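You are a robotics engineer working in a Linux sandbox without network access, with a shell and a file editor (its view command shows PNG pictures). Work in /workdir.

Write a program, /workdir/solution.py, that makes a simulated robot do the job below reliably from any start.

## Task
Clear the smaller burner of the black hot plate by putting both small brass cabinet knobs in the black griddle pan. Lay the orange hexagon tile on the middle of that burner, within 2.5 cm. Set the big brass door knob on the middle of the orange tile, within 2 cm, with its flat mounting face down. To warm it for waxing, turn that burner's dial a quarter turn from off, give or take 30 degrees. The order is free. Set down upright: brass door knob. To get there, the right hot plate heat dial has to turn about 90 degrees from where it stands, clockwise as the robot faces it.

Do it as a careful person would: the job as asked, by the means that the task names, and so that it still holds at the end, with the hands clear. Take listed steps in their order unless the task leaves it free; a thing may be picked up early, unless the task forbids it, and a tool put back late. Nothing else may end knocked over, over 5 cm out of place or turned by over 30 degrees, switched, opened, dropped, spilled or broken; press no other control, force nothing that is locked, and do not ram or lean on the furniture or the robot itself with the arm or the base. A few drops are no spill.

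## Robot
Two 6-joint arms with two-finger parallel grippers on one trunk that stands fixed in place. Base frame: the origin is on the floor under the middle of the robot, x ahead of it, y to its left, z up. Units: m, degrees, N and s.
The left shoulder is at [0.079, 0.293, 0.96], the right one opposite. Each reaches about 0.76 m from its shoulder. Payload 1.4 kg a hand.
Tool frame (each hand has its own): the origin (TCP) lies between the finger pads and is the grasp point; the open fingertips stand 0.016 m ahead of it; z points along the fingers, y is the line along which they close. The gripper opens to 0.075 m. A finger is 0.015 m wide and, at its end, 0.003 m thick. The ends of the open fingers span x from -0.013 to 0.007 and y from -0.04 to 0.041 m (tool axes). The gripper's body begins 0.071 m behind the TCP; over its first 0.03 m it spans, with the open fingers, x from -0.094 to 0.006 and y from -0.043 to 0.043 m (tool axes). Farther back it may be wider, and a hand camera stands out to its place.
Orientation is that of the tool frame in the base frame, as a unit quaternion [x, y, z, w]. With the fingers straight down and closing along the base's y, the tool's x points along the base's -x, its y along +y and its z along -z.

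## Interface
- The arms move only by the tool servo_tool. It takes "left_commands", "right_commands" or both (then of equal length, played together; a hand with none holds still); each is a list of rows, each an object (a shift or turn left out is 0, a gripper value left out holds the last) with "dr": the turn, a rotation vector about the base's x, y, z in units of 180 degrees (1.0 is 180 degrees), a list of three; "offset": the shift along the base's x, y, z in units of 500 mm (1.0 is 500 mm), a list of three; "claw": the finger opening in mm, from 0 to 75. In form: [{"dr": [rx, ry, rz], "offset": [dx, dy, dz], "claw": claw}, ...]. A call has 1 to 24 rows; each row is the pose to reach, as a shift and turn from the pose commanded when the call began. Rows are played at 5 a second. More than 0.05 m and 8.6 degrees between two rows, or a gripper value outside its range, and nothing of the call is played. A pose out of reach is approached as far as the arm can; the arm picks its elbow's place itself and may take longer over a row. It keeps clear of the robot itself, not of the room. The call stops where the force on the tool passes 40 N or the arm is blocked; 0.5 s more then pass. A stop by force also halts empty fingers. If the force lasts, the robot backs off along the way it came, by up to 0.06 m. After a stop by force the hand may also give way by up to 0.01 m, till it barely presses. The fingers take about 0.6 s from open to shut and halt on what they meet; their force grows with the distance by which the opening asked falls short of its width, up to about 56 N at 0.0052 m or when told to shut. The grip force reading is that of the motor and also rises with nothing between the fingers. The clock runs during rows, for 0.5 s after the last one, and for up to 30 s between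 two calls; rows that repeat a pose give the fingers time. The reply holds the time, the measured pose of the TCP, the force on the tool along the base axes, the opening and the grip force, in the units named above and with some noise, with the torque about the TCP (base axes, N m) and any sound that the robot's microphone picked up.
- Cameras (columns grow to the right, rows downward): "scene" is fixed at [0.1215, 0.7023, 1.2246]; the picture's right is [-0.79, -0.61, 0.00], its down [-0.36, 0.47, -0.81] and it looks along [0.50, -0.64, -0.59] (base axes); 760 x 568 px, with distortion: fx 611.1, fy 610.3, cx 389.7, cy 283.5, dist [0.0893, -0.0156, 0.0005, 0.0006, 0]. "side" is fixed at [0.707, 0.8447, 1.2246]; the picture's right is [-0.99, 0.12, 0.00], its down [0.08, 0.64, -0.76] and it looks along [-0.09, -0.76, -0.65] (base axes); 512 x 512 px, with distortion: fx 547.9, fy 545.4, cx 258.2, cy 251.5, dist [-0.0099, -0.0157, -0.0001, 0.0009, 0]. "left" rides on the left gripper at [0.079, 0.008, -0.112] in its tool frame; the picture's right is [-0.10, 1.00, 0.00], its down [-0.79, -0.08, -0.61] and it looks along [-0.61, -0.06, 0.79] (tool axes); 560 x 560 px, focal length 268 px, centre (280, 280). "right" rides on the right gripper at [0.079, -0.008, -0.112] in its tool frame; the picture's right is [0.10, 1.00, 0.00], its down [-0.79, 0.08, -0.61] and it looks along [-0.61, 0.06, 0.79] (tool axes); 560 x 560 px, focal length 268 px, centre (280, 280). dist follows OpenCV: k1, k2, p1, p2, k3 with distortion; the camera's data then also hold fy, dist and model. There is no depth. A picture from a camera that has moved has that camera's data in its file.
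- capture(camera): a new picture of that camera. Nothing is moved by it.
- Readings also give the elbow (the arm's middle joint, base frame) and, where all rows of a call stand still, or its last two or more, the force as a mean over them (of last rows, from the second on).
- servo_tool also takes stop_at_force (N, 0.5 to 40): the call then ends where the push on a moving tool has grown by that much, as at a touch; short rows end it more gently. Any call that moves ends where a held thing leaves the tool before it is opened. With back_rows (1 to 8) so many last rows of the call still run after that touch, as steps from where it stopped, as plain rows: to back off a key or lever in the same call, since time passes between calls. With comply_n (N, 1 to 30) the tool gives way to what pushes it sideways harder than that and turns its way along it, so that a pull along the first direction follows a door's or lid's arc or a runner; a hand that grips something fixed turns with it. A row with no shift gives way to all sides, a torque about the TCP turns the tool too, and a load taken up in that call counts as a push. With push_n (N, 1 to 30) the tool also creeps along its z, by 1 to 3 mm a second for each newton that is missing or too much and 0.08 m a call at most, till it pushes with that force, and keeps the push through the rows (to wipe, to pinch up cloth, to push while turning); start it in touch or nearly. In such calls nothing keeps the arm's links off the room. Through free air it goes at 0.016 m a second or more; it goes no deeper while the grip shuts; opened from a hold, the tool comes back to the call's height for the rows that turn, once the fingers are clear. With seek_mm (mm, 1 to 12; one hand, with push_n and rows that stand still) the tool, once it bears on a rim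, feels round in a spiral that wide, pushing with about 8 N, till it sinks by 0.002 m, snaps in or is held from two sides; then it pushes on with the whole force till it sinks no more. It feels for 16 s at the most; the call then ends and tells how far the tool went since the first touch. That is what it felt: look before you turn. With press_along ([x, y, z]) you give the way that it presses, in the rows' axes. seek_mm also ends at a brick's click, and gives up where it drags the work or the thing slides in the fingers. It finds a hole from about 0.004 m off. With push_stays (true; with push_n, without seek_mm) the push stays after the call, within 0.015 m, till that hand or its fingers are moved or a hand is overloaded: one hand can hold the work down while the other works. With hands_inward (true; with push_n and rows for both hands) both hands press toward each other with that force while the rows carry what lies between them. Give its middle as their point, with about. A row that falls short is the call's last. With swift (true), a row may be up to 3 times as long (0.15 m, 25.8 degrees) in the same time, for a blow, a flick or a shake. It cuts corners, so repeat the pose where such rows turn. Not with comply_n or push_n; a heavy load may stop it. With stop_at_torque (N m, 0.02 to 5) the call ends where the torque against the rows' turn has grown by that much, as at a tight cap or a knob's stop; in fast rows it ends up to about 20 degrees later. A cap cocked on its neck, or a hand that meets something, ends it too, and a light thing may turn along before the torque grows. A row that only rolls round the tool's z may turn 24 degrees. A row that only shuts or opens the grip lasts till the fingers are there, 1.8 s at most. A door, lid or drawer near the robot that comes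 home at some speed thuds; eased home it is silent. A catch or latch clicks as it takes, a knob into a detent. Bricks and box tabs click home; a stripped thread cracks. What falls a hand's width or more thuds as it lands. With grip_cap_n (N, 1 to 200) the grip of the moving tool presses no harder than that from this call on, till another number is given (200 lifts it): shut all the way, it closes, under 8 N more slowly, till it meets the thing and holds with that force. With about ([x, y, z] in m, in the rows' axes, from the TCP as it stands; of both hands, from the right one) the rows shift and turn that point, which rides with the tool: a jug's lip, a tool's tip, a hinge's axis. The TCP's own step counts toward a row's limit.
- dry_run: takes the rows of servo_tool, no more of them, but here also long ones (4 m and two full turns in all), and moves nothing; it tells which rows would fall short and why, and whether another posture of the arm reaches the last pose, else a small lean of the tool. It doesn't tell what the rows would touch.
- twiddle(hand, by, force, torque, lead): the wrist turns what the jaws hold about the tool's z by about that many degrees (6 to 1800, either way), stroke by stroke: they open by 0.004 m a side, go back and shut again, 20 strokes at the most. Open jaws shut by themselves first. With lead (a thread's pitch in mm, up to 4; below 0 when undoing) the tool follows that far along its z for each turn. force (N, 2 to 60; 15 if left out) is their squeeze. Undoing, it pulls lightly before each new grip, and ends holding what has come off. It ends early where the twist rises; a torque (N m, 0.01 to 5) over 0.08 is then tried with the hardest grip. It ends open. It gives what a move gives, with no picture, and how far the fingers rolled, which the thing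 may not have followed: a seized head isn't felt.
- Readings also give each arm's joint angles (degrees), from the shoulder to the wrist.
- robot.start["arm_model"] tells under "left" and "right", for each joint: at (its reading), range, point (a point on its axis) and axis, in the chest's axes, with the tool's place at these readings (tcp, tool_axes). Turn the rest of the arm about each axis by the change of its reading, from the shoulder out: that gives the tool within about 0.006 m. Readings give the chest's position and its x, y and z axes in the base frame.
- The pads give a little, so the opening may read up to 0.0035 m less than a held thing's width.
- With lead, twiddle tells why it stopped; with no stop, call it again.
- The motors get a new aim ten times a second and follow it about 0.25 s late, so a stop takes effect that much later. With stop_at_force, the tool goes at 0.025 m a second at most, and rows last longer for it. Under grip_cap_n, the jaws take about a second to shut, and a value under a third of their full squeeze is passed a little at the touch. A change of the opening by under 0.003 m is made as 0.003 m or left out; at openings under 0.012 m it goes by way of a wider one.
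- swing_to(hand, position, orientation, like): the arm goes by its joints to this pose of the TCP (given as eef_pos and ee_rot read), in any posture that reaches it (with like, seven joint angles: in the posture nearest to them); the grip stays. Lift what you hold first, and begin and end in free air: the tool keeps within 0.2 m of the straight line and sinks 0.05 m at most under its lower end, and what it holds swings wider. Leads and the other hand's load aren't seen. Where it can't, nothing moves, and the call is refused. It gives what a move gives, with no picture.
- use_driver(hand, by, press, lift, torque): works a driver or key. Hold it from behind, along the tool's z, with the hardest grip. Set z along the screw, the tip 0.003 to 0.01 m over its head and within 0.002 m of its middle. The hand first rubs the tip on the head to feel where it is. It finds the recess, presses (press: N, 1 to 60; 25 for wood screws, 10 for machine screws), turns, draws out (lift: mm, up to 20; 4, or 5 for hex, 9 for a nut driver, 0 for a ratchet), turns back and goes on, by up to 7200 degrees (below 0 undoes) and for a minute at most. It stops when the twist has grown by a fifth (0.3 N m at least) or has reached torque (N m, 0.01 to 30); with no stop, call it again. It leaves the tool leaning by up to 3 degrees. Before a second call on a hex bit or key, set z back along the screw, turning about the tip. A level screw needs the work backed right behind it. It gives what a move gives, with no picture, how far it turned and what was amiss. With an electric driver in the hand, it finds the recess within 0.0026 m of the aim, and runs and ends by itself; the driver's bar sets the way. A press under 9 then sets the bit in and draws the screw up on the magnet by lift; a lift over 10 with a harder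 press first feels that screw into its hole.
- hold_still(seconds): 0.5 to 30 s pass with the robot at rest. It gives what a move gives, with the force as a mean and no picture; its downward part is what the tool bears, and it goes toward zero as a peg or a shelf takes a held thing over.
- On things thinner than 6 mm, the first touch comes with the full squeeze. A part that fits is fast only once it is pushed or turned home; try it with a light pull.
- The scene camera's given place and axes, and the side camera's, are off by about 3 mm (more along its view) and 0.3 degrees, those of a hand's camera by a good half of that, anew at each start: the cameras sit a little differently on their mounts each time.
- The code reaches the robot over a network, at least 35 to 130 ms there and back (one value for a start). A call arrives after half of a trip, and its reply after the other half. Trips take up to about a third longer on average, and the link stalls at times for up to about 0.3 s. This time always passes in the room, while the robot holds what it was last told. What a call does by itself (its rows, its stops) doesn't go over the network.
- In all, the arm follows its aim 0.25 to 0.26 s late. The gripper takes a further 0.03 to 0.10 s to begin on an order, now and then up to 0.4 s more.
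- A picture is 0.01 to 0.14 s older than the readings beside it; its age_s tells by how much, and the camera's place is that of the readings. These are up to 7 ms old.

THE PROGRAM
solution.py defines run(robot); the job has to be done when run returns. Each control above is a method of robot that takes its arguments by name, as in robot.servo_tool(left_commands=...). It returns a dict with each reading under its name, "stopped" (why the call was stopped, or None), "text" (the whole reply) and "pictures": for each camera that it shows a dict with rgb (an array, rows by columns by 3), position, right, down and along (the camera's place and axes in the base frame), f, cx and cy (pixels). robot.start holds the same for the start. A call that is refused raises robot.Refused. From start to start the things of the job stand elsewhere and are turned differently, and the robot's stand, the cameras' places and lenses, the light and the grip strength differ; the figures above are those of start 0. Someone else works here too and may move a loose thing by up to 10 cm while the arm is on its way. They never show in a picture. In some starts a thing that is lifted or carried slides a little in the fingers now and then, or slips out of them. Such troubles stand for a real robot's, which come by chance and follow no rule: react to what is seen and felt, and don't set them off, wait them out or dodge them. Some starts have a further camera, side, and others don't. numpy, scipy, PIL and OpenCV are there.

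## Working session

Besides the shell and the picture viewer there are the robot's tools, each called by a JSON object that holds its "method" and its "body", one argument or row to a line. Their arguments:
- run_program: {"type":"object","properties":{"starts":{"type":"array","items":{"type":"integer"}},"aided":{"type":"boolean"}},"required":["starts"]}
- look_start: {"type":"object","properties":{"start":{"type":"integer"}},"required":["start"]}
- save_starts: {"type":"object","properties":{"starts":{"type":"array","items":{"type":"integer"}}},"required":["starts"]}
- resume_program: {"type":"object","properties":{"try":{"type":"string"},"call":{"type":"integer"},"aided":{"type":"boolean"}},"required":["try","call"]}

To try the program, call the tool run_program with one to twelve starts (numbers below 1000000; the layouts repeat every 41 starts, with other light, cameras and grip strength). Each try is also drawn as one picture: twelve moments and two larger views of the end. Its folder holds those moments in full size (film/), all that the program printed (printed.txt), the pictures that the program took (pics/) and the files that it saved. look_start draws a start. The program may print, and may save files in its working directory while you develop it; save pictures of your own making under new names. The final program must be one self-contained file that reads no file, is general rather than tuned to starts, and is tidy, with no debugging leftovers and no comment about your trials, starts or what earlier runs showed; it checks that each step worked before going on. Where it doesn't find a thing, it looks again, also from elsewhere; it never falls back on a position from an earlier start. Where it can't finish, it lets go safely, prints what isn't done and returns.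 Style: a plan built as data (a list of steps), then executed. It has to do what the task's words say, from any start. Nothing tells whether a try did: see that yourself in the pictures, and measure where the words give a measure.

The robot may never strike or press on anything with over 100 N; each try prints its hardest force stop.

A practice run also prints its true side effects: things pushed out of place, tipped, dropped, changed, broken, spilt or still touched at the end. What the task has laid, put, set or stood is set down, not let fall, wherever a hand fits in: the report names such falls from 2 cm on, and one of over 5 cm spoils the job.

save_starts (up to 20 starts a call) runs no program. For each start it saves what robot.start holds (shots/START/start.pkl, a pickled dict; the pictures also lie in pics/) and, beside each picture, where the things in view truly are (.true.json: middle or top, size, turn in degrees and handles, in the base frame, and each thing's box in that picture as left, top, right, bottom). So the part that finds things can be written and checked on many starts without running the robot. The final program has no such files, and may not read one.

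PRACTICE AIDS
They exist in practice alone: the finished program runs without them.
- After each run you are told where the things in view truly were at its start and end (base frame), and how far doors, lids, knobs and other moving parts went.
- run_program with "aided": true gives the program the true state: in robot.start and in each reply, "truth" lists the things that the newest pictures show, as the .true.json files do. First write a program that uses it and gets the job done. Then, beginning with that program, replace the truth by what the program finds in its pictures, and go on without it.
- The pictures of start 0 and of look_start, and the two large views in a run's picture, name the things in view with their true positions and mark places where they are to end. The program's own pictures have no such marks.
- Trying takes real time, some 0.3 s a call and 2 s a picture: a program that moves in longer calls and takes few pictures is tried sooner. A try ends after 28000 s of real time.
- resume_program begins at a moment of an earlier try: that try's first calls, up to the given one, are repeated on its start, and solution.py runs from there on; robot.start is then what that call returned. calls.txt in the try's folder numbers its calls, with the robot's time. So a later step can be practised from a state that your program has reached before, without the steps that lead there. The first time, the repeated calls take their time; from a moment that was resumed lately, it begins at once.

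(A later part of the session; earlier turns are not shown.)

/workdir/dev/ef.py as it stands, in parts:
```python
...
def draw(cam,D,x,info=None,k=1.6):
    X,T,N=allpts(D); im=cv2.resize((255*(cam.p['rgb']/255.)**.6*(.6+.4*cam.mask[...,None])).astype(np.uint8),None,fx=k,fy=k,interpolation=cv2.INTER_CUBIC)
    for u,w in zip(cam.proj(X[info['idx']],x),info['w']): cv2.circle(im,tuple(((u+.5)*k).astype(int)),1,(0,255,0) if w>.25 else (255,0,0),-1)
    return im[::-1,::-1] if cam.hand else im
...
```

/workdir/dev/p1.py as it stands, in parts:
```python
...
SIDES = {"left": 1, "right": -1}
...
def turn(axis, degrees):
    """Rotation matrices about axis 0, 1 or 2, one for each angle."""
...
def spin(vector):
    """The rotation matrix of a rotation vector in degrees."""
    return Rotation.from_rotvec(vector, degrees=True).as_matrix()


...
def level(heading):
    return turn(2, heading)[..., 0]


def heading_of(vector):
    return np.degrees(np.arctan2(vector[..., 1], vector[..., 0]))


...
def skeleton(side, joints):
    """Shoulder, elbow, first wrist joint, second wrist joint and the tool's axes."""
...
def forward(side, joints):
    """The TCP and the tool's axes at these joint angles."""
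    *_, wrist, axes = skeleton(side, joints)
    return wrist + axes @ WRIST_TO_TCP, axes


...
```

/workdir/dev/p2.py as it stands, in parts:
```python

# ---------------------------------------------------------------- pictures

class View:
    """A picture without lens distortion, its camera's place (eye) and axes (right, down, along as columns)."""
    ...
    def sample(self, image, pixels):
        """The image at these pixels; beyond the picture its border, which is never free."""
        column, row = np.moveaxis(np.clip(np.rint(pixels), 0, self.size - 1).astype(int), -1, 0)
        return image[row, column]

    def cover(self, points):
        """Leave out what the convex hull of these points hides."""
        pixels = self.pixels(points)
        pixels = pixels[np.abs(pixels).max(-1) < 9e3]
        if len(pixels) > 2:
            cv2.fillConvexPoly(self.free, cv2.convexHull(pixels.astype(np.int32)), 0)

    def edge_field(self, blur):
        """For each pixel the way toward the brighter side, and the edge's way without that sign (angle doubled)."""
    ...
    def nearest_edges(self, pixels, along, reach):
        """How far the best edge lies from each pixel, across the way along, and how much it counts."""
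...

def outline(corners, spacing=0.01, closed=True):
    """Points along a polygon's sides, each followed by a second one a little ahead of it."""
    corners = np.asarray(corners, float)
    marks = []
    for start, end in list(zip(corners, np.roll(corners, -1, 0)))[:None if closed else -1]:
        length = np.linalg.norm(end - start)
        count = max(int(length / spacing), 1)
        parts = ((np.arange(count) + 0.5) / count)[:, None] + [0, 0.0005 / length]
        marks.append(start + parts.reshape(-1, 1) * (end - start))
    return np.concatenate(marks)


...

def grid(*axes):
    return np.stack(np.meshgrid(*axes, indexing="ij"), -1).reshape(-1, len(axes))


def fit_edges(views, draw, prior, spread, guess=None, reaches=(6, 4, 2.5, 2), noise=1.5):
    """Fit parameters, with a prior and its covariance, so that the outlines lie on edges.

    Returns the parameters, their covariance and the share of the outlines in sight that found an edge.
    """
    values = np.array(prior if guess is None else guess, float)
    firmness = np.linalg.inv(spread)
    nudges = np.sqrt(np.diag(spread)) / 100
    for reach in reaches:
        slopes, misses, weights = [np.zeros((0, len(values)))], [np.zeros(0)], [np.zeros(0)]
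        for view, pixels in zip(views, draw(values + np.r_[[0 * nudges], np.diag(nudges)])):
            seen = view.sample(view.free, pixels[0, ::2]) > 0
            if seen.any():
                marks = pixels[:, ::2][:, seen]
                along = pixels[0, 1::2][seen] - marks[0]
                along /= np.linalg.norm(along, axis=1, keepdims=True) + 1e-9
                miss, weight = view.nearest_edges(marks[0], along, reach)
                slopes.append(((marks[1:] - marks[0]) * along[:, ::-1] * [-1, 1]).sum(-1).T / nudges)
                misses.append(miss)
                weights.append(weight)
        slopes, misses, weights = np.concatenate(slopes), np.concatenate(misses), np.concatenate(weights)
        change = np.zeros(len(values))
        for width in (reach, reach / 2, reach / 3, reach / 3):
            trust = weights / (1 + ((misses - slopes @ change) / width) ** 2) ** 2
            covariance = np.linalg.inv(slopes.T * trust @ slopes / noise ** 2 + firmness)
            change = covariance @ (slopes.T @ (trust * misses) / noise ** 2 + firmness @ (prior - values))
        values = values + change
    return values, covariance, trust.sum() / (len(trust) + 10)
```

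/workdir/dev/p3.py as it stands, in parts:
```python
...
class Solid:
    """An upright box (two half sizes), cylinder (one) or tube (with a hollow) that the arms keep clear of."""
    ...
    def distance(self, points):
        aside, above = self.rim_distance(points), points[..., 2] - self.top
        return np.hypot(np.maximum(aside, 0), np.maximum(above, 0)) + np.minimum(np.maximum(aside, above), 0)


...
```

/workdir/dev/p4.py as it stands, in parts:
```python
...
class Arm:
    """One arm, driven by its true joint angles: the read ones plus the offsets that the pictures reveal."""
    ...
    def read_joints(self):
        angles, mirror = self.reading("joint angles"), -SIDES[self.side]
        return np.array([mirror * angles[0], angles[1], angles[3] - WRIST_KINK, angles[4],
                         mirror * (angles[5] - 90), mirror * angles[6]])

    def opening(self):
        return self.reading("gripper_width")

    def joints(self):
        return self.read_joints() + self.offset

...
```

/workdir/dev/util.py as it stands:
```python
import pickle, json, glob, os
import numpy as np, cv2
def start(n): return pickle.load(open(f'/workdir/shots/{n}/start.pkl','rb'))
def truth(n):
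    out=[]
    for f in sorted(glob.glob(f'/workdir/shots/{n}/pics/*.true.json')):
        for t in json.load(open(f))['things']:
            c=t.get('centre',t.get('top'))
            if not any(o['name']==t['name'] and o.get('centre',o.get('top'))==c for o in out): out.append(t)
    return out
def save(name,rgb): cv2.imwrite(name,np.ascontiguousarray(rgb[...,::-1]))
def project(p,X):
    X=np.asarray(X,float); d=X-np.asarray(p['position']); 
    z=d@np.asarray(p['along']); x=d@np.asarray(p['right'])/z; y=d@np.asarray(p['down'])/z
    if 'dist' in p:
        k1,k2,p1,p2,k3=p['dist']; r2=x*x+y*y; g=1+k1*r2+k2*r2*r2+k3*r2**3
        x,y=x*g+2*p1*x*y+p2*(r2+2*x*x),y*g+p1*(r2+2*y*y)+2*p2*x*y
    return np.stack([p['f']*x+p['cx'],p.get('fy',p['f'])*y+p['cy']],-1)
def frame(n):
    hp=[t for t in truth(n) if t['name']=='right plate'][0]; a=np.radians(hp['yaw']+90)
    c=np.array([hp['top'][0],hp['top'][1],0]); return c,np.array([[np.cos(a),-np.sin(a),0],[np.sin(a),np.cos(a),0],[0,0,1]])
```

View /workdir/dev/c1.png

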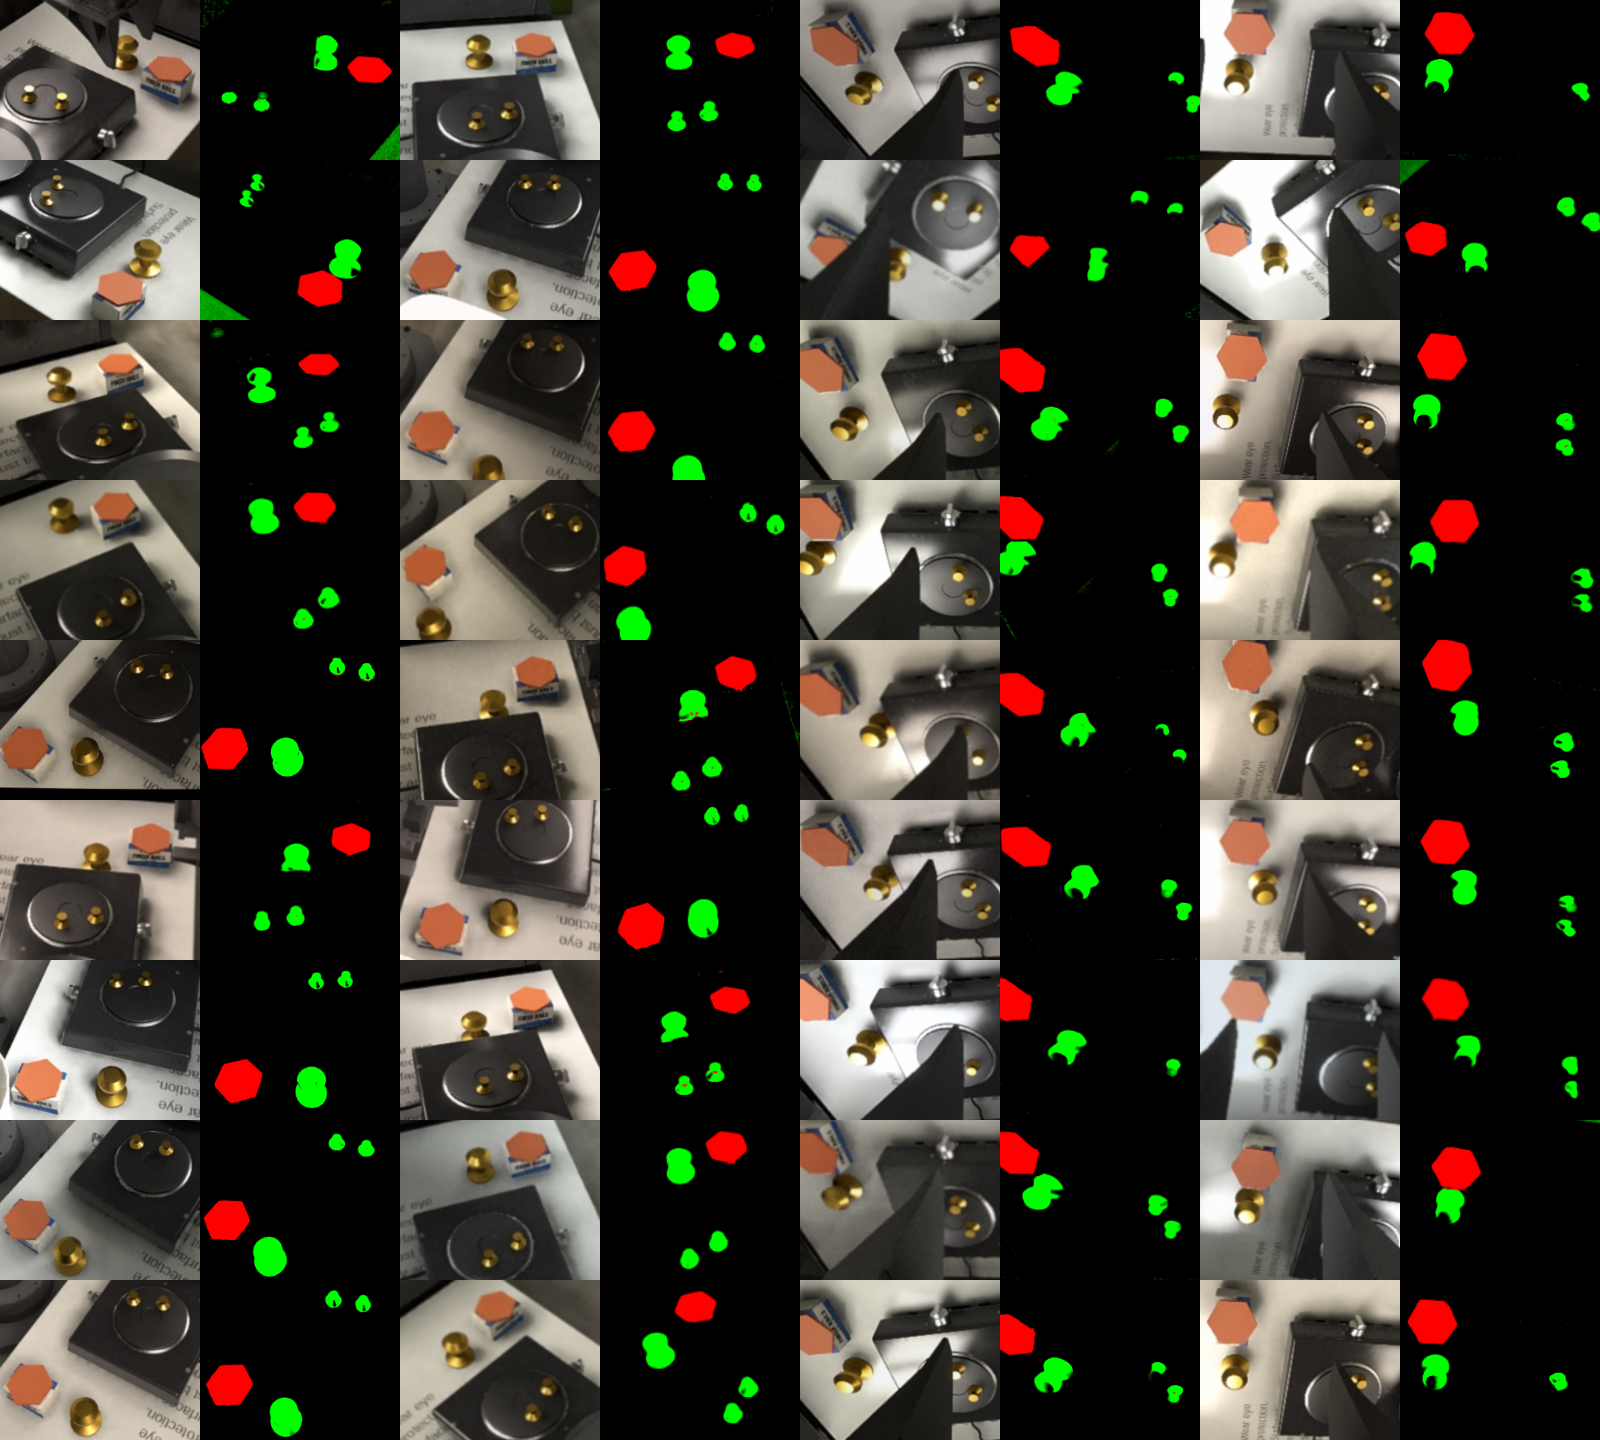

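```bash
cd /workdir/dev; python - <<'E'
import re
s=open('p2.py').read()
i=s.index('def outline(')
s=s[:i]+'''def grid(*axes):
    return np.stack(np.meshgrid(*axes, indexing="ij"), -1).reshape(-1, len(axes))


def circle(radius, height=0.0, count=16):
    return radius * level(np.arange(count) * 360 / count) + height * Z


def rectangle(front, back, right, left, height=0.0):
    return np.array([(front, right, height), (back, right, height), (back, left, height), (front, left, height)])


def placed(points, poses):
    """Points of a thing's own frame, for poses given as x, y, z and heading."""
    poses = np.asarray(poses, float)
    return points @ np.swapaxes(turn(2, poses[..., 3]), -1, -2) + poses[..., None, :3]


NEAR, FAR, ALL_ROUND = 1, -1, 0


def outline(corners, shows=ALL_ROUND, spacing=0.01, closed=True):
    """Marks along a level polygon that runs anticlockwise: a point, one just ahead, and on which side it shows."""
    corners = np.asarray(corners, float)
    marks = []
    for start, end in list(zip(corners, np.roll(corners, -1, 0)))[:None if closed else -1]:
        length = np.linalg.norm(end - start)
        count = max(int(length / spacing), 1)
        for part in (np.arange(count) + 0.5) / count:
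            point = start + part * (end - start)
            marks.append([*point, *(point + 0.0005 * (end - start) / length), shows])
    return np.array(marks)


def trace(marks, poses, view, eye=None, axes=None):
    """The pixels of the marks' two points for each pose; marks on the wrong side land outside the picture."""
    points, ahead = placed(marks[:, :3], poses), placed(marks[:, 3:6], poses)
    way, sight = ahead - points, (view.eye if eye is None else eye) - points
    shown = (way[..., 1] * sight[..., 0] - way[..., 0] * sight[..., 1]) * marks[:, 6] >= 0
    return np.where(shown[..., None], [view.pixels(points, eye, axes), view.pixels(ahead, eye, axes)], -1e4)


def edge_scores(views, draw, trials, blur, signed=False):
    """For each trial, how well the marks that draw(view, trials) traces lie on edges (signed: dark inside)."""
    scores = np.zeros(len(trials))
    for view in views:
        ways = view.edge_field(blur)
        for batch in np.array_split(np.arange(len(trials)), len(trials) // 1000 + 1):
            pixels, ahead = draw(view, trials[batch])
            across = -1j * (ahead - pixels)[..., 0] - (ahead - pixels)[..., 1]
            across /= np.abs(across) + 1e-9
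            seen = view.sample(ways, pixels)
            scores[batch] += (seen[..., 0] * across if signed else seen[..., 1] * across ** 2).real.sum(-1)
    return scores


def fit_edges(views, draw, prior, spread, guess=None, reaches=(6, 4, 2.5, 2), noise=1.5):
    """Fit parameters, with a prior and its covariance, so that the traced marks lie on edges.

    Returns the parameters, their covariance, how many marks found an edge and how many were in sight.
    """
    values = np.array(prior if guess is None else guess, float)
    firmness = np.linalg.inv(spread)
    nudges = np.sqrt(np.diag(spread)) / 100
    for reach in reaches:
        slopes, misses, weights = [np.zeros((0, len(values)))], [np.zeros(0)], [np.zeros(0)]
        for view in views:
            pixels, ahead = draw(view, values + np.r_[[0 * nudges], np.diag(nudges)])
            seen = view.sample(view.free, pixels).all(0)
            if seen.any():
                pixels, along = pixels[:, seen], (ahead - pixels)[0, seen]
                along /= np.linalg.norm(along, axis=1, keepdims=True) + 1e-9
                miss, weight = view.nearest_edges(pixels[0], along, reach)
                slopes.append(((pixels[1:] - pixels[0]) * along[:, ::-1] * [-1, 1]).sum(-1).T / nudges)
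                misses.append(miss)
                weights.append(weight)
        slopes, misses, weights = np.concatenate(slopes), np.concatenate(misses), np.concatenate(weights)
        change = np.zeros(len(values))
        for width in (reach, reach / 2, max(reach / 3, 1), max(reach / 3, 1)):
            trust = weights / (1 + ((misses - slopes @ change) / width) ** 2) ** 2
            covariance = np.linalg.inv(slopes.T * trust @ slopes / noise ** 2 + firmness)
            change = covariance @ (slopes.T @ (trust * misses) / noise ** 2 + firmness @ (prior - values))
        values = values + change
    return values, covariance, trust.sum(), len(trust)
'''
open('p2.py','w').write(s)
E
cat > t5.py <<'E'
exec(open('p1.py').read()+open('p2.py').read()+open('p3.py').read())
from util import start,truth,frame,save
import time,sys
np.set_printoptions(precision=3,suppress=True,linewidth=220)
TOP=rectangle(-.1248,.1238,-.124,.374,.0616); BOT=rectangle(-.1348,.1217,-.1226,.373,.0097)
M=np.r_[outline(TOP,FAR,.04),outline(BOT,NEAR,.04)]
M2=np.r_[outline(circle(.078,.07,12),0,1),outline(circle(.12,.091,16)+[-.01,.245,0],0,1)]
for m in (M,M2): m[:,[1,4]]-=.125
T=grid(np.arange(.3,.85,.015),np.arange(-.55,.55,.015),[.44],np.arange(-60,61,5.))
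print(len(T),len(M))
for n in range(0,60):
    s=start(n); c,R=frame(n); t=np.r_[(c+R@[0,.125,0])[:2],.44,heading_of(R[:,0])]; out=[]
    for cam in ('scene',):
        v=View(s['pictures'][cam]); t0=time.time()
        sc=edge_scores([v],lambda v,p:trace(M,p,v),T,5,True)
        i=np.argsort(-sc)[:3000]; T2=T[i]; s2=edge_scores([v],lambda v,p:trace(M2,p,v),T2,4)
        for sc,TT in ((sc,T),(sc[i]+s2,T2)):
          b=TT[sc.argmax()]; far=(np.linalg.norm((TT-b)*[1,1,0,.004],axis=1)>.07)
          out+=[(b-t)[[0,1,3]],round(sc.max(),2),round(sc[far].max(),2),round(time.time()-t0,1)]
    print(n,*out)
E
python t5.py
```

```text
68450 72
0 [-0.01  0.    0.  ] 7.51 4.07 1.0 [-0.01  0.    0.  ] 15.27 6.12 1.0
1 [-0.02  -0.004  0.   ] 7.46 5.54 1.0 [-0.02  -0.004  0.   ] 14.7 7.79 1.0
2 [-0.005  0.005  0.   ] 8.4 4.75 1.0 [-0.005  0.005  0.   ] 13.72 7.61 1.0
3 [-0.01   0.005  0.   ] 7.47 4.98 1.0 [0.005 0.005 0.   ] 12.06 7.48 1.0
4 [-0.005  0.005  0.   ] 7.11 4.43 1.1 [-0.005 -0.01   0.   ] 11.19 5.74 1.1
5 [-0.025 -0.015  5.   ] 5.95 3.5 1.1 [-0.01  0.    0.  ] 11.88 6.27 1.1
6 [ 0.005 -0.005  0.   ] 7.79 4.92 1.1 [ 0.005 -0.005  0.   ] 13.37 6.2 1.1
7 [-0.01   0.015  0.   ] 6.94 4.83 1.1 [-0.01  0.    0.  ] 12.77 6.5 1.1
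8 [-0.005  0.     0.   ] 8.71 5.33 1.0 [-0.005  0.     0.   ] 14.05 6.67 1.0
9 [ 0.   -0.01  0.  ] 5.33 3.58 1.0 [0.    0.005 0.   ] 10.16 5.94 1.0
10 [-0.005  0.     0.   ] 9.73 5.6 0.9 [-0.005  0.     0.   ] 15.26 7.9 0.9
11 [-0.01  0.    0.  ] 8.2 4.95 0.9 [-0.01  0.    0.  ] 13.0 7.42 0.9
12 [0.01 0.   0.  ] 8.62 5.24 0.9 [0.01 0.   0.  ] 13.51 6.73 0.9
13 [-0.02  0.01 -5.  ] 5.35 3.43 0.9 [-0.005 -0.005  0.   ] 10.97 6.31 0.9
14 [-0.005 -0.005  0.   ] 8.57 5.04 0.9 [-0.005 -0.005  0.   ] 13.66 7.67 0.9
15 [0.01 0.   0.  ] 6.06 3.61 0.9 [0.01 0.   0.  ] 11.73 6.09 0.9
16 [-0.005  0.005  0.   ] 6.67 3.8 0.9 [-0.005  0.005  0.   ] 14.81 6.95 0.9
17 [-0.01   0.015  0.   ] 6.02 3.53 0.9 [-0.01  0.    0.  ] 11.68 5.64 0.9
18 [-0.01  0.02  0.  ] 7.01 4.05 0.9 [-0.01  0.02  0.  ] 12.43 6.41 0.9
19 [-0.01  0.    0.  ] 6.29 4.44 0.9 [-0.01  0.    0.  ] 11.49 6.31 0.9
20 [-0.015 -0.005  0.   ] 5.48 3.87 1.0 [ 0.    -0.005  0.   ] 11.81 6.2 1.0
21 [-0.01   0.005  0.   ] 6.21 3.71 0.9 [-0.01   0.005  0.   ] 14.21 6.69 0.9
22 [-0.02  0.02  0.  ] 8.06 5.13 0.9 [-0.02  0.02  0.  ] 16.14 7.44 0.9
23 [-0.01  0.01  0.  ] 7.04 5.0 0.9 [0.005 0.01  0.   ] 11.44 7.55 0.9
24 [-0.005 -0.015  0.   ] 6.8 4.05 0.8 [-0.005 -0.015  0.   ] 12.76 6.0 0.8
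25 [-0.01   0.005  0.   ] 7.52 5.05 0.8 [-0.01   0.005  0.   ] 12.52 7.35 0.8
26 [-0.02  0.01  0.  ] 8.3 5.23 0.8 [-0.02  0.01  5.  ] 12.97 7.03 0.8
27 [-0.01  0.    5.  ] 6.7 3.97 0.8 [-0.01  0.    5.  ] 12.55 6.08 0.8
28 [0.004 0.014 0.   ] 6.76 4.17 0.9 [0.004 0.014 0.   ] 11.92 6.25 0.9
29 [-0.005 -0.01   0.   ] 7.85 4.61 1.1 [-0.005 -0.01   0.   ] 12.9 6.11 1.1
30 [-0.005 -0.01   0.   ] 7.45 4.17 1.1 [-0.005  0.005  0.   ] 11.96 6.24 1.1
31 [-0.01  -0.005  0.   ] 7.18 4.34 1.1 [ 0.005 -0.005  0.   ] 11.92 6.86 1.1
32 [-0.01  0.    0.  ] 7.37 4.71 1.1 [-0.01  0.    0.  ] 13.54 6.67 1.1
33 [-0.005  0.005  0.   ] 7.01 5.01 1.0 [-0.005 -0.01   0.   ] 12.45 6.72 1.0
34 [-0.015 -0.005  0.   ] 7.64 4.58 1.0 [ 0.    -0.005  0.   ] 13.24 6.71 1.0
35 [-0.01   0.005  0.   ] 5.86 3.55 1.0 [-0.01   0.005  0.   ] 10.64 5.03 1.0
36 [0.008 0.014 0.   ] 5.89 3.59 0.9 [-0.007 -0.001  0.   ] 11.45 6.15 0.9
37 [-0.005  0.005  0.   ] 7.45 4.77 0.9 [-0.005  0.005  5.   ] 12.16 6.27 0.9
38 [-0.005 -0.005  0.   ] 7.11 4.41 0.9 [-0.005 -0.005  0.   ] 14.56 6.34 0.9
39 [-0.005  0.     0.   ] 8.78 5.72 0.8 [-0.005  0.     0.   ] 13.87 7.22 0.8
40 [-0.02   0.005  0.   ] 5.86 4.01 0.8 [-0.005  0.005  0.   ] 10.81 6.44 0.8
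41 [-0.01  0.    0.  ] 8.01 5.12 0.8 [-0.01  0.    0.  ] 13.78 7.24 0.8
42 [-0.005 -0.019  5.   ] 6.26 3.95 0.8 [ 0.01  -0.019  5.   ] 10.99 6.51 0.8
43 [-0.005  0.005  0.   ] 7.6 4.08 0.9 [-0.005  0.005  0.   ] 13.23 7.04 0.9
44 [-0.01   0.005  0.   ] 8.41 5.71 0.8 [-0.01   0.005  0.   ] 16.37 8.49 0.8
45 [-0.005  0.005  0.   ] 8.1 5.58 0.8 [-0.005  0.005  0.   ] 13.7 7.5 0.8
46 [0.005 0.    0.   ] 4.81 3.51 0.9 [-0.01  0.    5.  ] 10.47 5.91 0.9
47 [-0.01  -0.005  0.   ] 8.4 5.62 0.9 [-0.01  -0.005  0.   ] 12.26 6.44 0.9
48 [-0.01  0.    0.  ] 6.73 3.38 0.9 [-0.01  0.    0.  ] 14.02 6.49 0.9
49 [-0.005  0.     0.   ] 5.08 3.31 0.8 [-0.005  0.     0.   ] 10.71 6.47 0.8
50 [0.    0.005 0.   ] 7.18 3.78 0.9 [0.    0.005 0.   ] 13.1 7.0 0.9
51 [-0.005  0.015  0.   ] 8.27 4.88 0.9 [-0.005  0.015  0.   ] 13.34 7.78 0.9
52 [-0.01  0.    0.  ] 7.27 3.86 0.9 [-0.01  0.    0.  ] 14.3 6.9 0.9
53 [-0.02  0.    0.  ] 8.26 4.91 0.9 [-0.02  0.    0.  ] 15.01 6.71 0.9
54 [-0.005 -0.005  0.   ] 5.93 3.16 1.0 [-0.005 -0.005  0.   ] 11.44 5.67 1.0
55 [-0.005 -0.005  0.   ] 5.54 3.39 0.9 [-0.005 -0.005  5.   ] 12.04 6.42 0.9
56 [-0.005  0.     0.   ] 7.27 3.81 0.9 [-0.005  0.     0.   ] 13.08 6.61 0.9
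57 [-0.005 -0.01   0.   ] 6.07 4.62 0.8 [-0.005  0.005  0.   ] 10.68 6.54 0.8
58 [-0.025  0.     5.   ] 6.71 4.32 0.9 [-0.01  0.    5.  ] 13.13 6.89 0.9
59 [-0.01   0.005  0.   ] 7.39 4.04 0.9 [-0.01   0.005  0.   ] 11.2 7.5 0.9
```

```bash
cd /workdir/dev; cat > p5.py <<'E'


# ---------------------------------------------------------------- the work place

# Heights are above the counter. The hot plate's own frame starts under the middle of its smaller burner,
# with x away from the dials and y toward the bigger burner.
COUNTER_HEIGHT = 0.44
PLATE_TOP, BURNER_TOP, PAN_FLOOR, PAN_TOP = 0.0616, 0.075, 0.0795, 0.091
BURNER_RADIUS, PAN_RADIUS, PAN_FLOOR_RADIUS = 0.0725, 0.125, 0.103
BIG_BURNER = np.array([0.0, 0.25, 0.0])
PLATE_LID = rectangle(-0.1248, 0.1238, -0.124, 0.374, PLATE_TOP)
PLATE_FOOT = rectangle(-0.1348, 0.1217, -0.1226, 0.373, 0.0097)
LANDMARKS = {
    "plate": np.r_[outline(PLATE_LID, FAR), outline(PLATE_FOOT, NEAR)],
    "pan": outline(circle(PAN_RADIUS, PAN_TOP, 72), FAR),
    "counter": outline([(0, 0.9, 0), (0, 0, 0), (0.45, 0, 0)], closed=False),
}
# Where the poses of the landmarks and the errors of the cameras stand among the fitted values.
SLOTS = {"plate": [0, 1, 2, 3], "pan": [4, 5, 2, 3], "counter": [6, 7, 2, 8],
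         "scene": np.arange(9, 15), "side": np.arange(15, 21), "left": np.arange(21, 27), "right": np.arange(27, 33)}
POSE_DOUBT = [0.02, 0.02, 0.003, 4.0, 0.01, 0.01, 0.01, 0.01, 1.0]
CAMERA_DOUBT = [0.004] * 3 + [0.3] * 3
JOINT_DOUBT = [1.5, 1.5, 2.0, 2.5, 2.5, 3.0]
JOINT_DRIFT = [0.15, 0.15, 0.15, 0.25, 0.25, 0.25]


def hand_hulls(opening):
    """Convex sets of points (tool axes) round the fingers and the gripper's body."""
    finger = np.array([[0.008, -0.001, 0.018], [-0.014, -0.001, 0.018], [0.008, 0.005, 0.018], [0.008, -0.001, -0.066],
                       [0.008, 0.03, -0.066], [0.008, 0.03, -0.05], [-0.085, -0.001, -0.055], [-0.085, 0.02, -0.055]])
    finger += opening / 2 * Y
    return [finger, finger * [1, -1, 1], grid([0.008, -0.09], [-0.058, 0.058], [-0.057, -0.085]),
            grid([0.0, -0.088], [-0.044, 0.044], [-0.08, -0.17])]


class Site:
    """The hot plate, the pan and the counter, fitted together with the errors of the cameras and the joints."""

    def __init__(self, robot, arms):
        self.robot, self.arms = robot, arms
        self.values = np.zeros(33)
        self.spread = np.diag(np.r_[POSE_DOUBT, CAMERA_DOUBT, CAMERA_DOUBT, JOINT_DOUBT, JOINT_DOUBT] ** 2)
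        self.fixed = [name for name in robot.start["pictures"] if name not in arms]

    def pose(self, landmark):
        return self.values[SLOTS[landmark]]

    def point(self, local, landmark="plate"):
        return placed(np.atleast_2d(local), self.pose(landmark)).reshape(np.shape(local))

    def solids(self):
        """What stands in the arms' way, by name. An oven with things on it adjoins the counter's right end."""
        _, _, floor, heading = self.pose("plate")
        along, pan = self.pose("counter")[3], self.pose("pan")[:3]
        return {
            "counter": Solid(self.point([0.26, 0.7, 0], "counter"), (0.26, 0.7), floor, along),
            "oven": Solid(self.point([0.26, -0.3, 0], "counter"), (0.26, 0.3), floor + 0.3, along),
            "things on the oven": Solid(self.point([0.29, -0.3, 0], "counter"), (0.23, 0.295), floor + 0.47, along),
            "plate": Solid(self.point(PLATE_LID.mean(0)), tuple(np.ptp(PLATE_LID, axis=0)[:2] / 2), floor + PLATE_TOP, heading),
            "burner": Solid(self.point(0 * Z), (BURNER_RADIUS,), floor + BURNER_TOP),
            "pan": Solid(pan, (PAN_FLOOR_RADIUS,), floor + PAN_FLOOR),
            "pan rim": Solid(pan, (PAN_RADIUS,), floor + PAN_TOP, hollow=PAN_FLOOR_RADIUS),
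        }

    def view(self, camera, reply=None):
        """A new picture, placed as well as is known, with the arms masked out."""
        reply = reply or self.robot.capture(camera=camera)
        view = View(reply["pictures"][camera])
        for arm in self.arms.values():
            arm.reply = reply
        view.camera, view.mount = camera, (view.eye, view.axes)
        if camera in self.arms:
            view.joints = self.arms[camera].read_joints()
            tcp, axes = forward(camera, view.joints)
            view.mount = (view.eye - tcp) @ axes, axes.T @ view.axes
        view.eye, view.axes = self.camera_pose(view, self.values)
        for side, arm in self.arms.items():
            tcp, axes = arm.pose()
            for hull in hand_hulls(arm.opening()):
                view.cover(tcp + hull @ axes.T)
            if side != camera:
                bones = skeleton(side, arm.joints())[:4]
                for ends in zip(bones, bones[1:]):
                    view.cover((np.array(ends)[:, None] + 0.06 * np.r_[np.eye(3), -np.eye(3)]).reshape(-1, 3))
        return view

    def camera_pose(self, view, values):
        errors = values[..., SLOTS[view.camera]]
        eye, axes = view.mount
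        if view.camera not in self.arms:
            return eye + errors[..., :3], spin(errors[..., 3:]) @ axes
        tcp, tool = forward(view.camera, view.joints + errors)
        return tcp + tool @ eye, tool @ axes

    def in_sight(self, points, eye):
        """Which points neither the hot plate nor the pan hides from an eye."""
        way = (eye - points) / np.linalg.norm(eye - points, axis=-1, keepdims=True)
        rays = points + np.arange(0.01, 0.3, 0.01)[:, None, None] * way
        solids = self.solids()
        return np.min([solids[name].distance(rays).min(0) for name in ("plate", "pan", "pan rim")], axis=0) > -0.002

    def tracer(self, views, landmarks=LANDMARKS, thin=1):
        """A function that traces the landmarks in one of these views for trials of all the values."""
        marks = {(view, name): LANDMARKS[name][self.in_sight(self.point(LANDMARKS[name][:, :3], name), view.eye)][::thin]
                 for view in views for name in landmarks}

        def draw(view, trials):
            eye, axes = self.camera_pose(view, trials)
            return np.concatenate([trace(marks[view, name], trials[:, SLOTS[name]], view, eye[:, None], axes)
                                   for name in landmarks], axis=2)
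        return draw

    def refit(self, views, landmarks=LANDMARKS, guess=None, reaches=(6, 4, 2.5, 2), keep=True):
        """Fit everything to these views. Returns the share of the marks in sight that found their edge."""
        values, spread, found, sought = fit_edges(views, self.tracer(views, landmarks), self.values, self.spread, guess, reaches)
        self.values = values
        if keep:
            self.spread = spread
        for side, arm in self.arms.items():
            arm.offset = values[SLOTS[side]]
        for view in views:
            view.eye, view.axes = self.camera_pose(view, values)
        return found / (sought + 10)

    def search(self, views, landmark, poses, blur=2.0, sign=0):
        """Take the one among these poses at which a landmark's outline shows best."""
        scores = edge_scores(views, lambda view, trials: trace(LANDMARKS[landmark][::2], trials, view), poses, blur, sign != 0)
        self.values[SLOTS[landmark]] = poses[np.argmax(scores * (sign or 1))]

    def find_landmarks(self, views):
        """Search the fixed cameras' pictures for the hot plate, then for the pan and the counter's corner."""
        body = np.r_[outline(PLATE_LID, FAR, 0.04), outline(PLATE_FOOT, NEAR, 0.04)]
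        rings = np.r_[outline(circle(BURNER_RADIUS, BURNER_TOP, 12), spacing=1),
                      outline(circle(PAN_RADIUS, PAN_TOP) + BIG_BURNER, spacing=1)]
        poses = grid(np.arange(0.3, 0.85, 0.015), np.arange(-0.65, 0.5, 0.015), [COUNTER_HEIGHT], np.arange(-60, 61, 4))
        scores = edge_scores(views, lambda view, trials: trace(body, trials, view), poses, 5, signed=True)
        best = np.argsort(-scores)[:3000]
        scores = scores[best] + edge_scores(views, lambda view, trials: trace(rings, trials, view), poses[best], 4)
        nearby = np.arange(-0.03, 0.031, 0.004)
        self.search(views, "plate", poses[best[scores.argmax()]] + grid(nearby, nearby, [0], np.arange(-6, 6.1)), sign=1)
        heading = self.pose("plate")[3]
        for landmark, sign, places in (
                ("pan", 0, BIG_BURNER + grid(*[np.arange(-0.06, 0.061, 0.003)] * 2, [0])),
                ("counter", -1, grid(np.arange(-0.45, -0.14, 0.005), np.arange(-0.8, -0.15, 0.005), [0]))):
            self.search(views, landmark, np.c_[self.point(places), np.full(len(places), heading)], sign=sign)
        return self.refit(views)

    def calibrate(self, view):
        """Search widely for the joint offsets that explain a hand camera's picture, then fit them."""
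        slots, draw = SLOTS[view.camera], self.tracer([view], thin=4)
        random = np.random.default_rng(0)
        trials = self.values[None]
        for blur, width in ((12, 1.0), (7, 0.4), (4, 0.2), (2.5, 0.08)):
            trials = trials[random.integers(len(trials), size=3000)]
            trials[:, slots] += random.normal(size=(3000, 6)) * JOINT_DOUBT * width
            unlikely = ((trials[:, slots] / JOINT_DOUBT) ** 2).sum(1)
            trials = trials[np.argsort(0.03 * unlikely - edge_scores([view], draw, trials, blur) * blur / 4)[:40]]
        return self.refit([view], guess=trials[0])

    def update(self, view):
        """Let a new picture of a hand's camera correct that arm's joint offsets, which drift as it moves."""
        slots = SLOTS[view.camera]
        self.spread[slots, slots] += np.square(JOINT_DRIFT)
        return self.refit([view])
E
cat > ld.py <<'E'
import glob,os
exec(''.join(open(f'/workdir/dev/p{k}.py').read() for k in range(1,10) if os.path.exists(f'/workdir/dev/p{k}.py')))
from util import start,truth,frame,save
import time,sys
np.set_printoptions(precision=1,suppress=True,linewidth=220)
class Fake:
    def __init__(s,n,side=True):
        s.start=start(n)
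        if not side: s.start['pictures'].pop('side',0)
    def capture(s,camera): return s.start
def show(site,v,k=1.0,extra=None):
    im=cv2.resize((255*(np.clip(v.tone**2-4,0,255)/255.)**.6*(.6+.4*v.free[...,None])).astype(np.uint8),None,fx=k,fy=k,interpolation=cv2.INTER_CUBIC)
    P=site.tracer([v])(v,site.values[None])[0,0]
    for u in P[v.sample(v.free,P)>0]: cv2.circle(im,tuple(((u+.5)*k).astype(int)),1,(0,255,0),-1)
    if extra is not None:
        for u in v.pixels(extra): cv2.circle(im,tuple(((u+.5)*k).astype(int)),1,(255,0,255),-1)
    return im[::-1,::-1] if v.camera in SIDES else im
def mont(ims,cols,h=400,name='c1.png'):
    ims=[cv2.resize(i,(int(i.shape[1]*h/i.shape[0]),h),interpolation=cv2.INTER_AREA) for i in ims]
    rows=[np.hstack(ims[i:i+cols]) for i in range(0,len(ims),cols)]; W=max(r.shape[1] for r in rows)
    save(name,np.vstack([np.pad(r,((0,0),(0,W-r.shape[1]),(0,0))) for r in rows]))
E
cat > t7.py <<'E'
from ld import *
ims=[]; use=sys.argv[1]=='2'
for n in eval(sys.argv[2]):
    r=Fake(n,use); arms={s:Arm(r,s) for s in SIDES}; S=Site(r,arms); c,R=frame(n); t0=time.time()
    V=[S.view(k) for k in S.fixed]; sh=[S.find_landmarks(V)]; t1=time.time()
    e0=(S.pose('plate')-[*c[:2],.44,heading_of(R[:,0])])*[1e3,1e3,1e3,1]
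    H=[S.view(k) for k in SIDES]; sh+=[S.calibrate(v) for v in H]
    for v in V+H: v.eye,v.axes=S.camera_pose(v,S.values)
    loc=lambda k:(turn(2,-S.pose('plate')[3])@(S.pose(k)-S.pose('plate'))[:3])[:2]*1e3
    print(n,e0,loc('pan'),loc('counter'),(np.array(sh)*100).astype(int),arms['left'].offset,arms['right'].offset,'%.1f %.1f'%(t1-t0,time.time()-t1))
    ims+=[show(S,v) for v in V[:1]+H]
mont(ims[:12],3,420)
E
python t7.py 2 "range(12)"
```

```text
0 [ 0.5 -0.4 -0.2  0.1] [-19.9 240.1] [-239.6 -414.8] [87 79 63] [ 0.5 -1.2  1.3 -2.2  1.3  3.4] [-5.  -0.2  1.7 -2.8 -2.  -2.5] 3.3 0.8
1 [-7.9 -0.7 -1.  -0.3] [-18.9 240. ] [-237.7 -300.5] [63 57 60] [ 0.8 -0.2  0.8 -1.1  0.3  1.4] [ 0.3 -0.9  0.3 -0.3 -0.4  1.9] 3.3 0.8
2 [-2.1  1.5 -1.3  1.4] [-13.3 239.7] [-246.3 -405.5] [67 71 62] [ 0.7  0.9 -0.4  0.9  0.1  2. ] [-2.8  0.4  1.2 -0.2 -3.  -3.5] 3.4 0.8
3 [-8.6  0.5  1.8 -0.1] [-10.3 239.7] [-229.1 -413.9] [78 63 64] [ 1.9  0.5 -0.6  2.1  2.2 -3.6] [-0.9  0.5  0.4  0.6 -0.7  2.2] 3.2 0.8
4 [-4.3 11.1 -5.1  0. ] [-19.4 237.5] [-239.3 -413.3] [75 70 73] [1.2 0.3 0.7 1.1 0.1 2. ] [ 1.8  0.3  0.8 -1.   0.  -2.3] 3.3 0.8
5 [-0.4 -3.2  3.2 -0. ] [-20.2 239.7] [-238.9 -417.3] [77 80 63] [ 0.7 -0.3  0.4 -0.4  1.4  0.8] [-2.9 -1.   0.7  1.9 -2.6 -3.3] 3.2 0.8
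6 [ 1.3 -0.6  0.9  0.1] [-20.2 240. ] [-239.9 -416.6] [80 80 68] [ 1.   0.2  0.3 -0.7 -0.6 -0.4] [-2.1 -0.4  0.8  0.7  0.4 -3.4] 3.1 0.8
7 [ 1.4 -1.1  2.  -0.1] [-20.7 238.8] [-239.6 -415.7] [79 74 62] [ 1.8  0.2 -0.7  0.8  1.8 -2.7] [-1.  -0.6  0.9  2.1  1.9 -3.3] 2.7 0.7
8 [-9.  -1.1 -5.3  0.2] [-18.1 241.7] [-240.6 -416.8] [78 81 68] [-0.2 -0.3  2.2 -0.2 -0.9  0.9] [-0.7  0.8  0.   2.5 -2.4  0.5] 3.1 0.9
9 [-1.9 -0.1  2.1  0. ] [-19.7 239.4] [-239.7 -416.9] [70 78 63] [ 0.9 -0.8  0.1  0.6  1.4 -0.3] [-3.1  1.   1.6 -1.  -0.5 -4. ] 4.0 1.0
10 [-1.2 -5.5 -2.3 -0.1] [-19.7 241. ] [-240.3 -418.5] [80 82 77] [ 0.3  0.8 -0.5  0.8 -0.1  4.2] [-1.3 -1.2  1.2 -0.2 -0.5 -2.2] 3.6 0.8
11 [-0.2  1.1  0.6  0.1] [-19.6 239.4] [-239.7 -415.9] [89 74 79] [ 0.7  0.  -0.1  0.4  1.3  1.6] [ 0.6 -0.4 -0.1  0.8  0.9  0. ] 3.0 0.7
```

View /workdir/dev/c1.png

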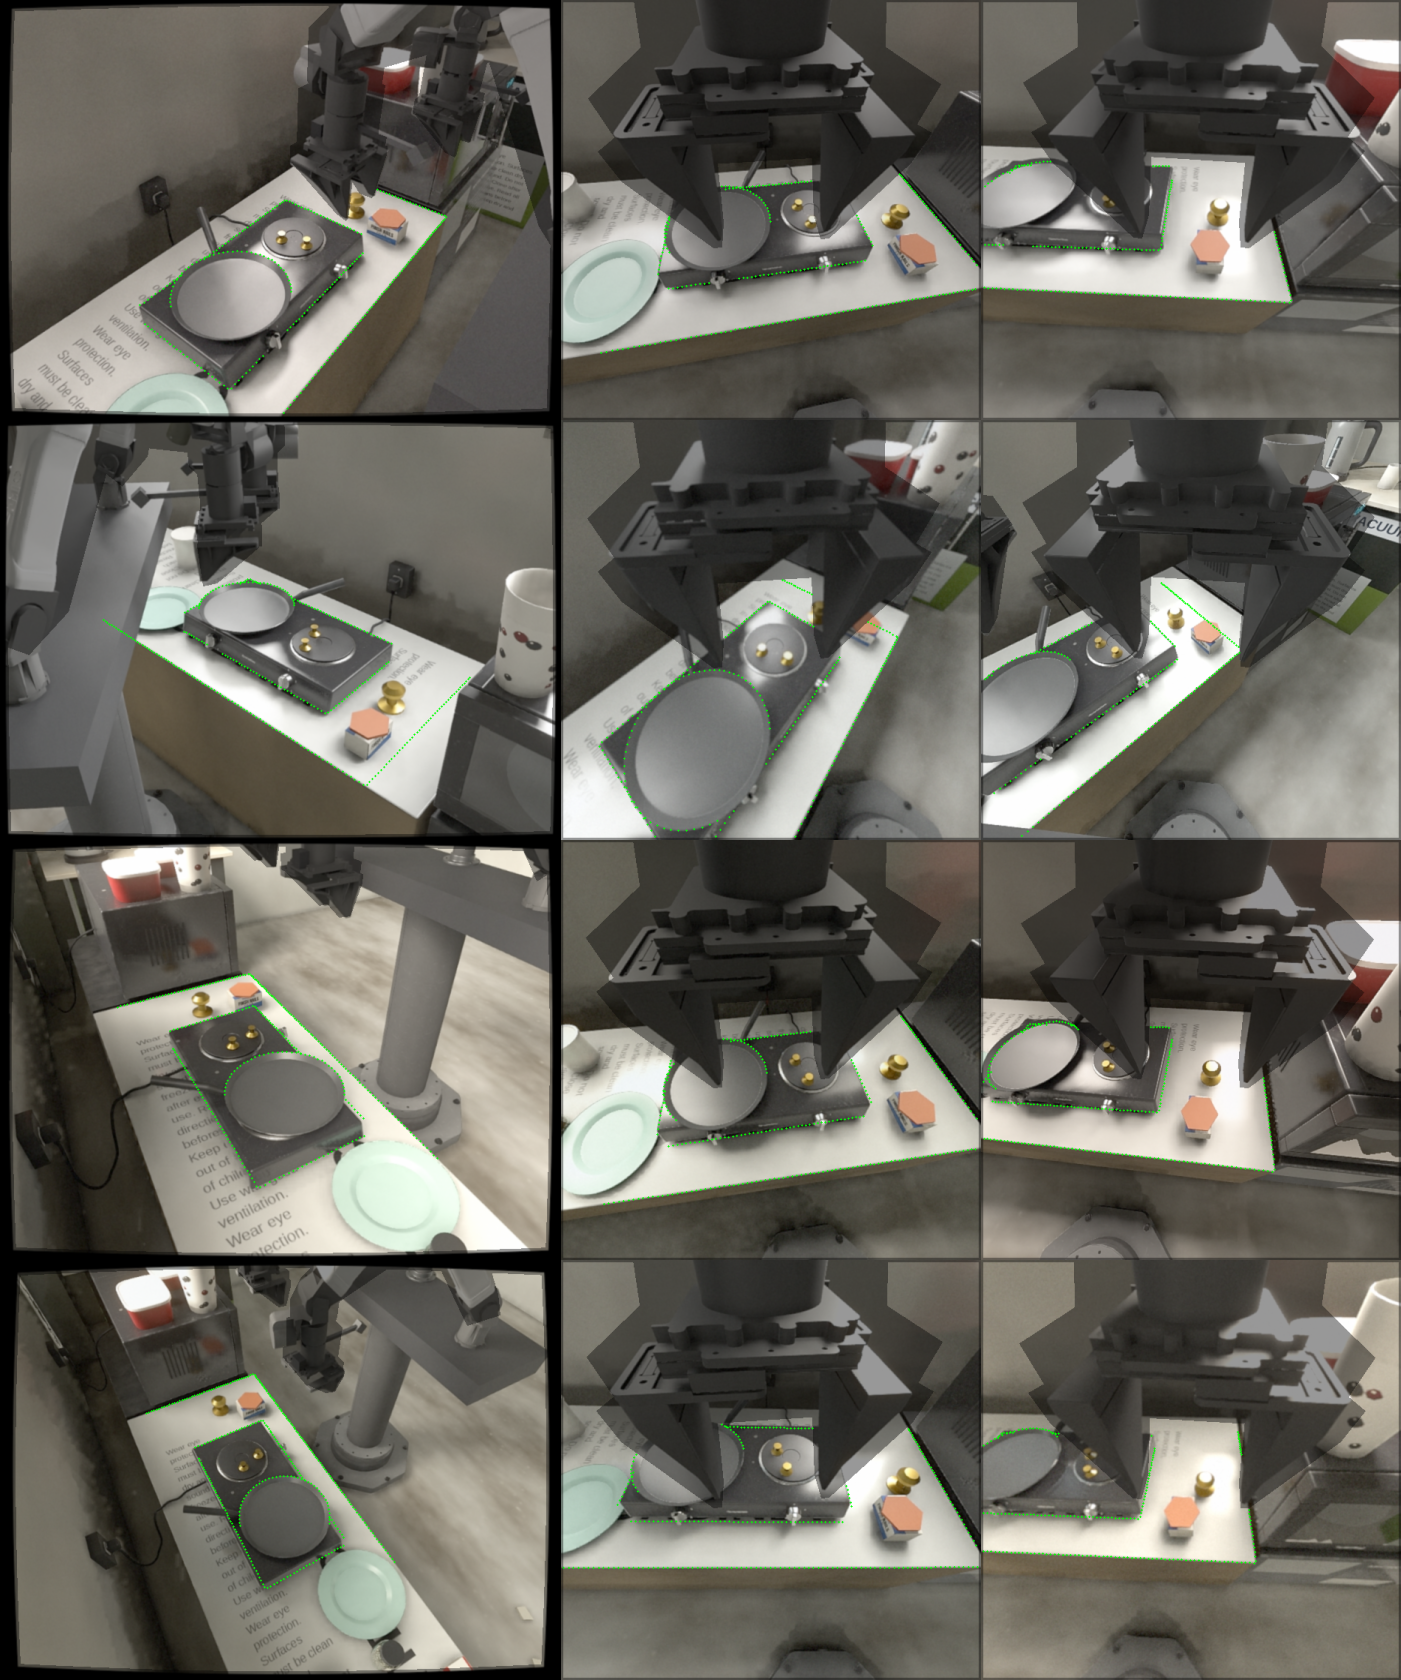

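```bash
cd /workdir/dev; cat > t8.py <<'E'
from ld import *
ims=[]
for n,cam in ((0,'scene'),(2,'scene'),(3,'scene'),(3,'left'),(1,'side'),(5,'side'),(6,'side'),(7,'left'),(8,'scene')):
    r=Fake(n); arms={s:Arm(r,s) for s in SIDES}; S=Site(r,arms); c,R=frame(n)
    v=S.view(cam); P=c+R@[-.02,-.0,.49]; u=v.pixels(P); rr=.19*v.focal[0]/((P-v.eye)@v.axes[:,2]); k=260/rr
    M=np.array([[k,0,260-u[0]*k],[0,k,220-u[1]*k]])
    a=cv2.warpAffine((255*(np.clip(v.tone**2-4,0,255)/255.)**.55).astype(np.uint8),M,(520,440),flags=cv2.INTER_CUBIC)
    ims.append(a[::-1,::-1] if cam in SIDES else a)
mont(ims,3,440)
E
python t8.py
```

```text
(no output)
```

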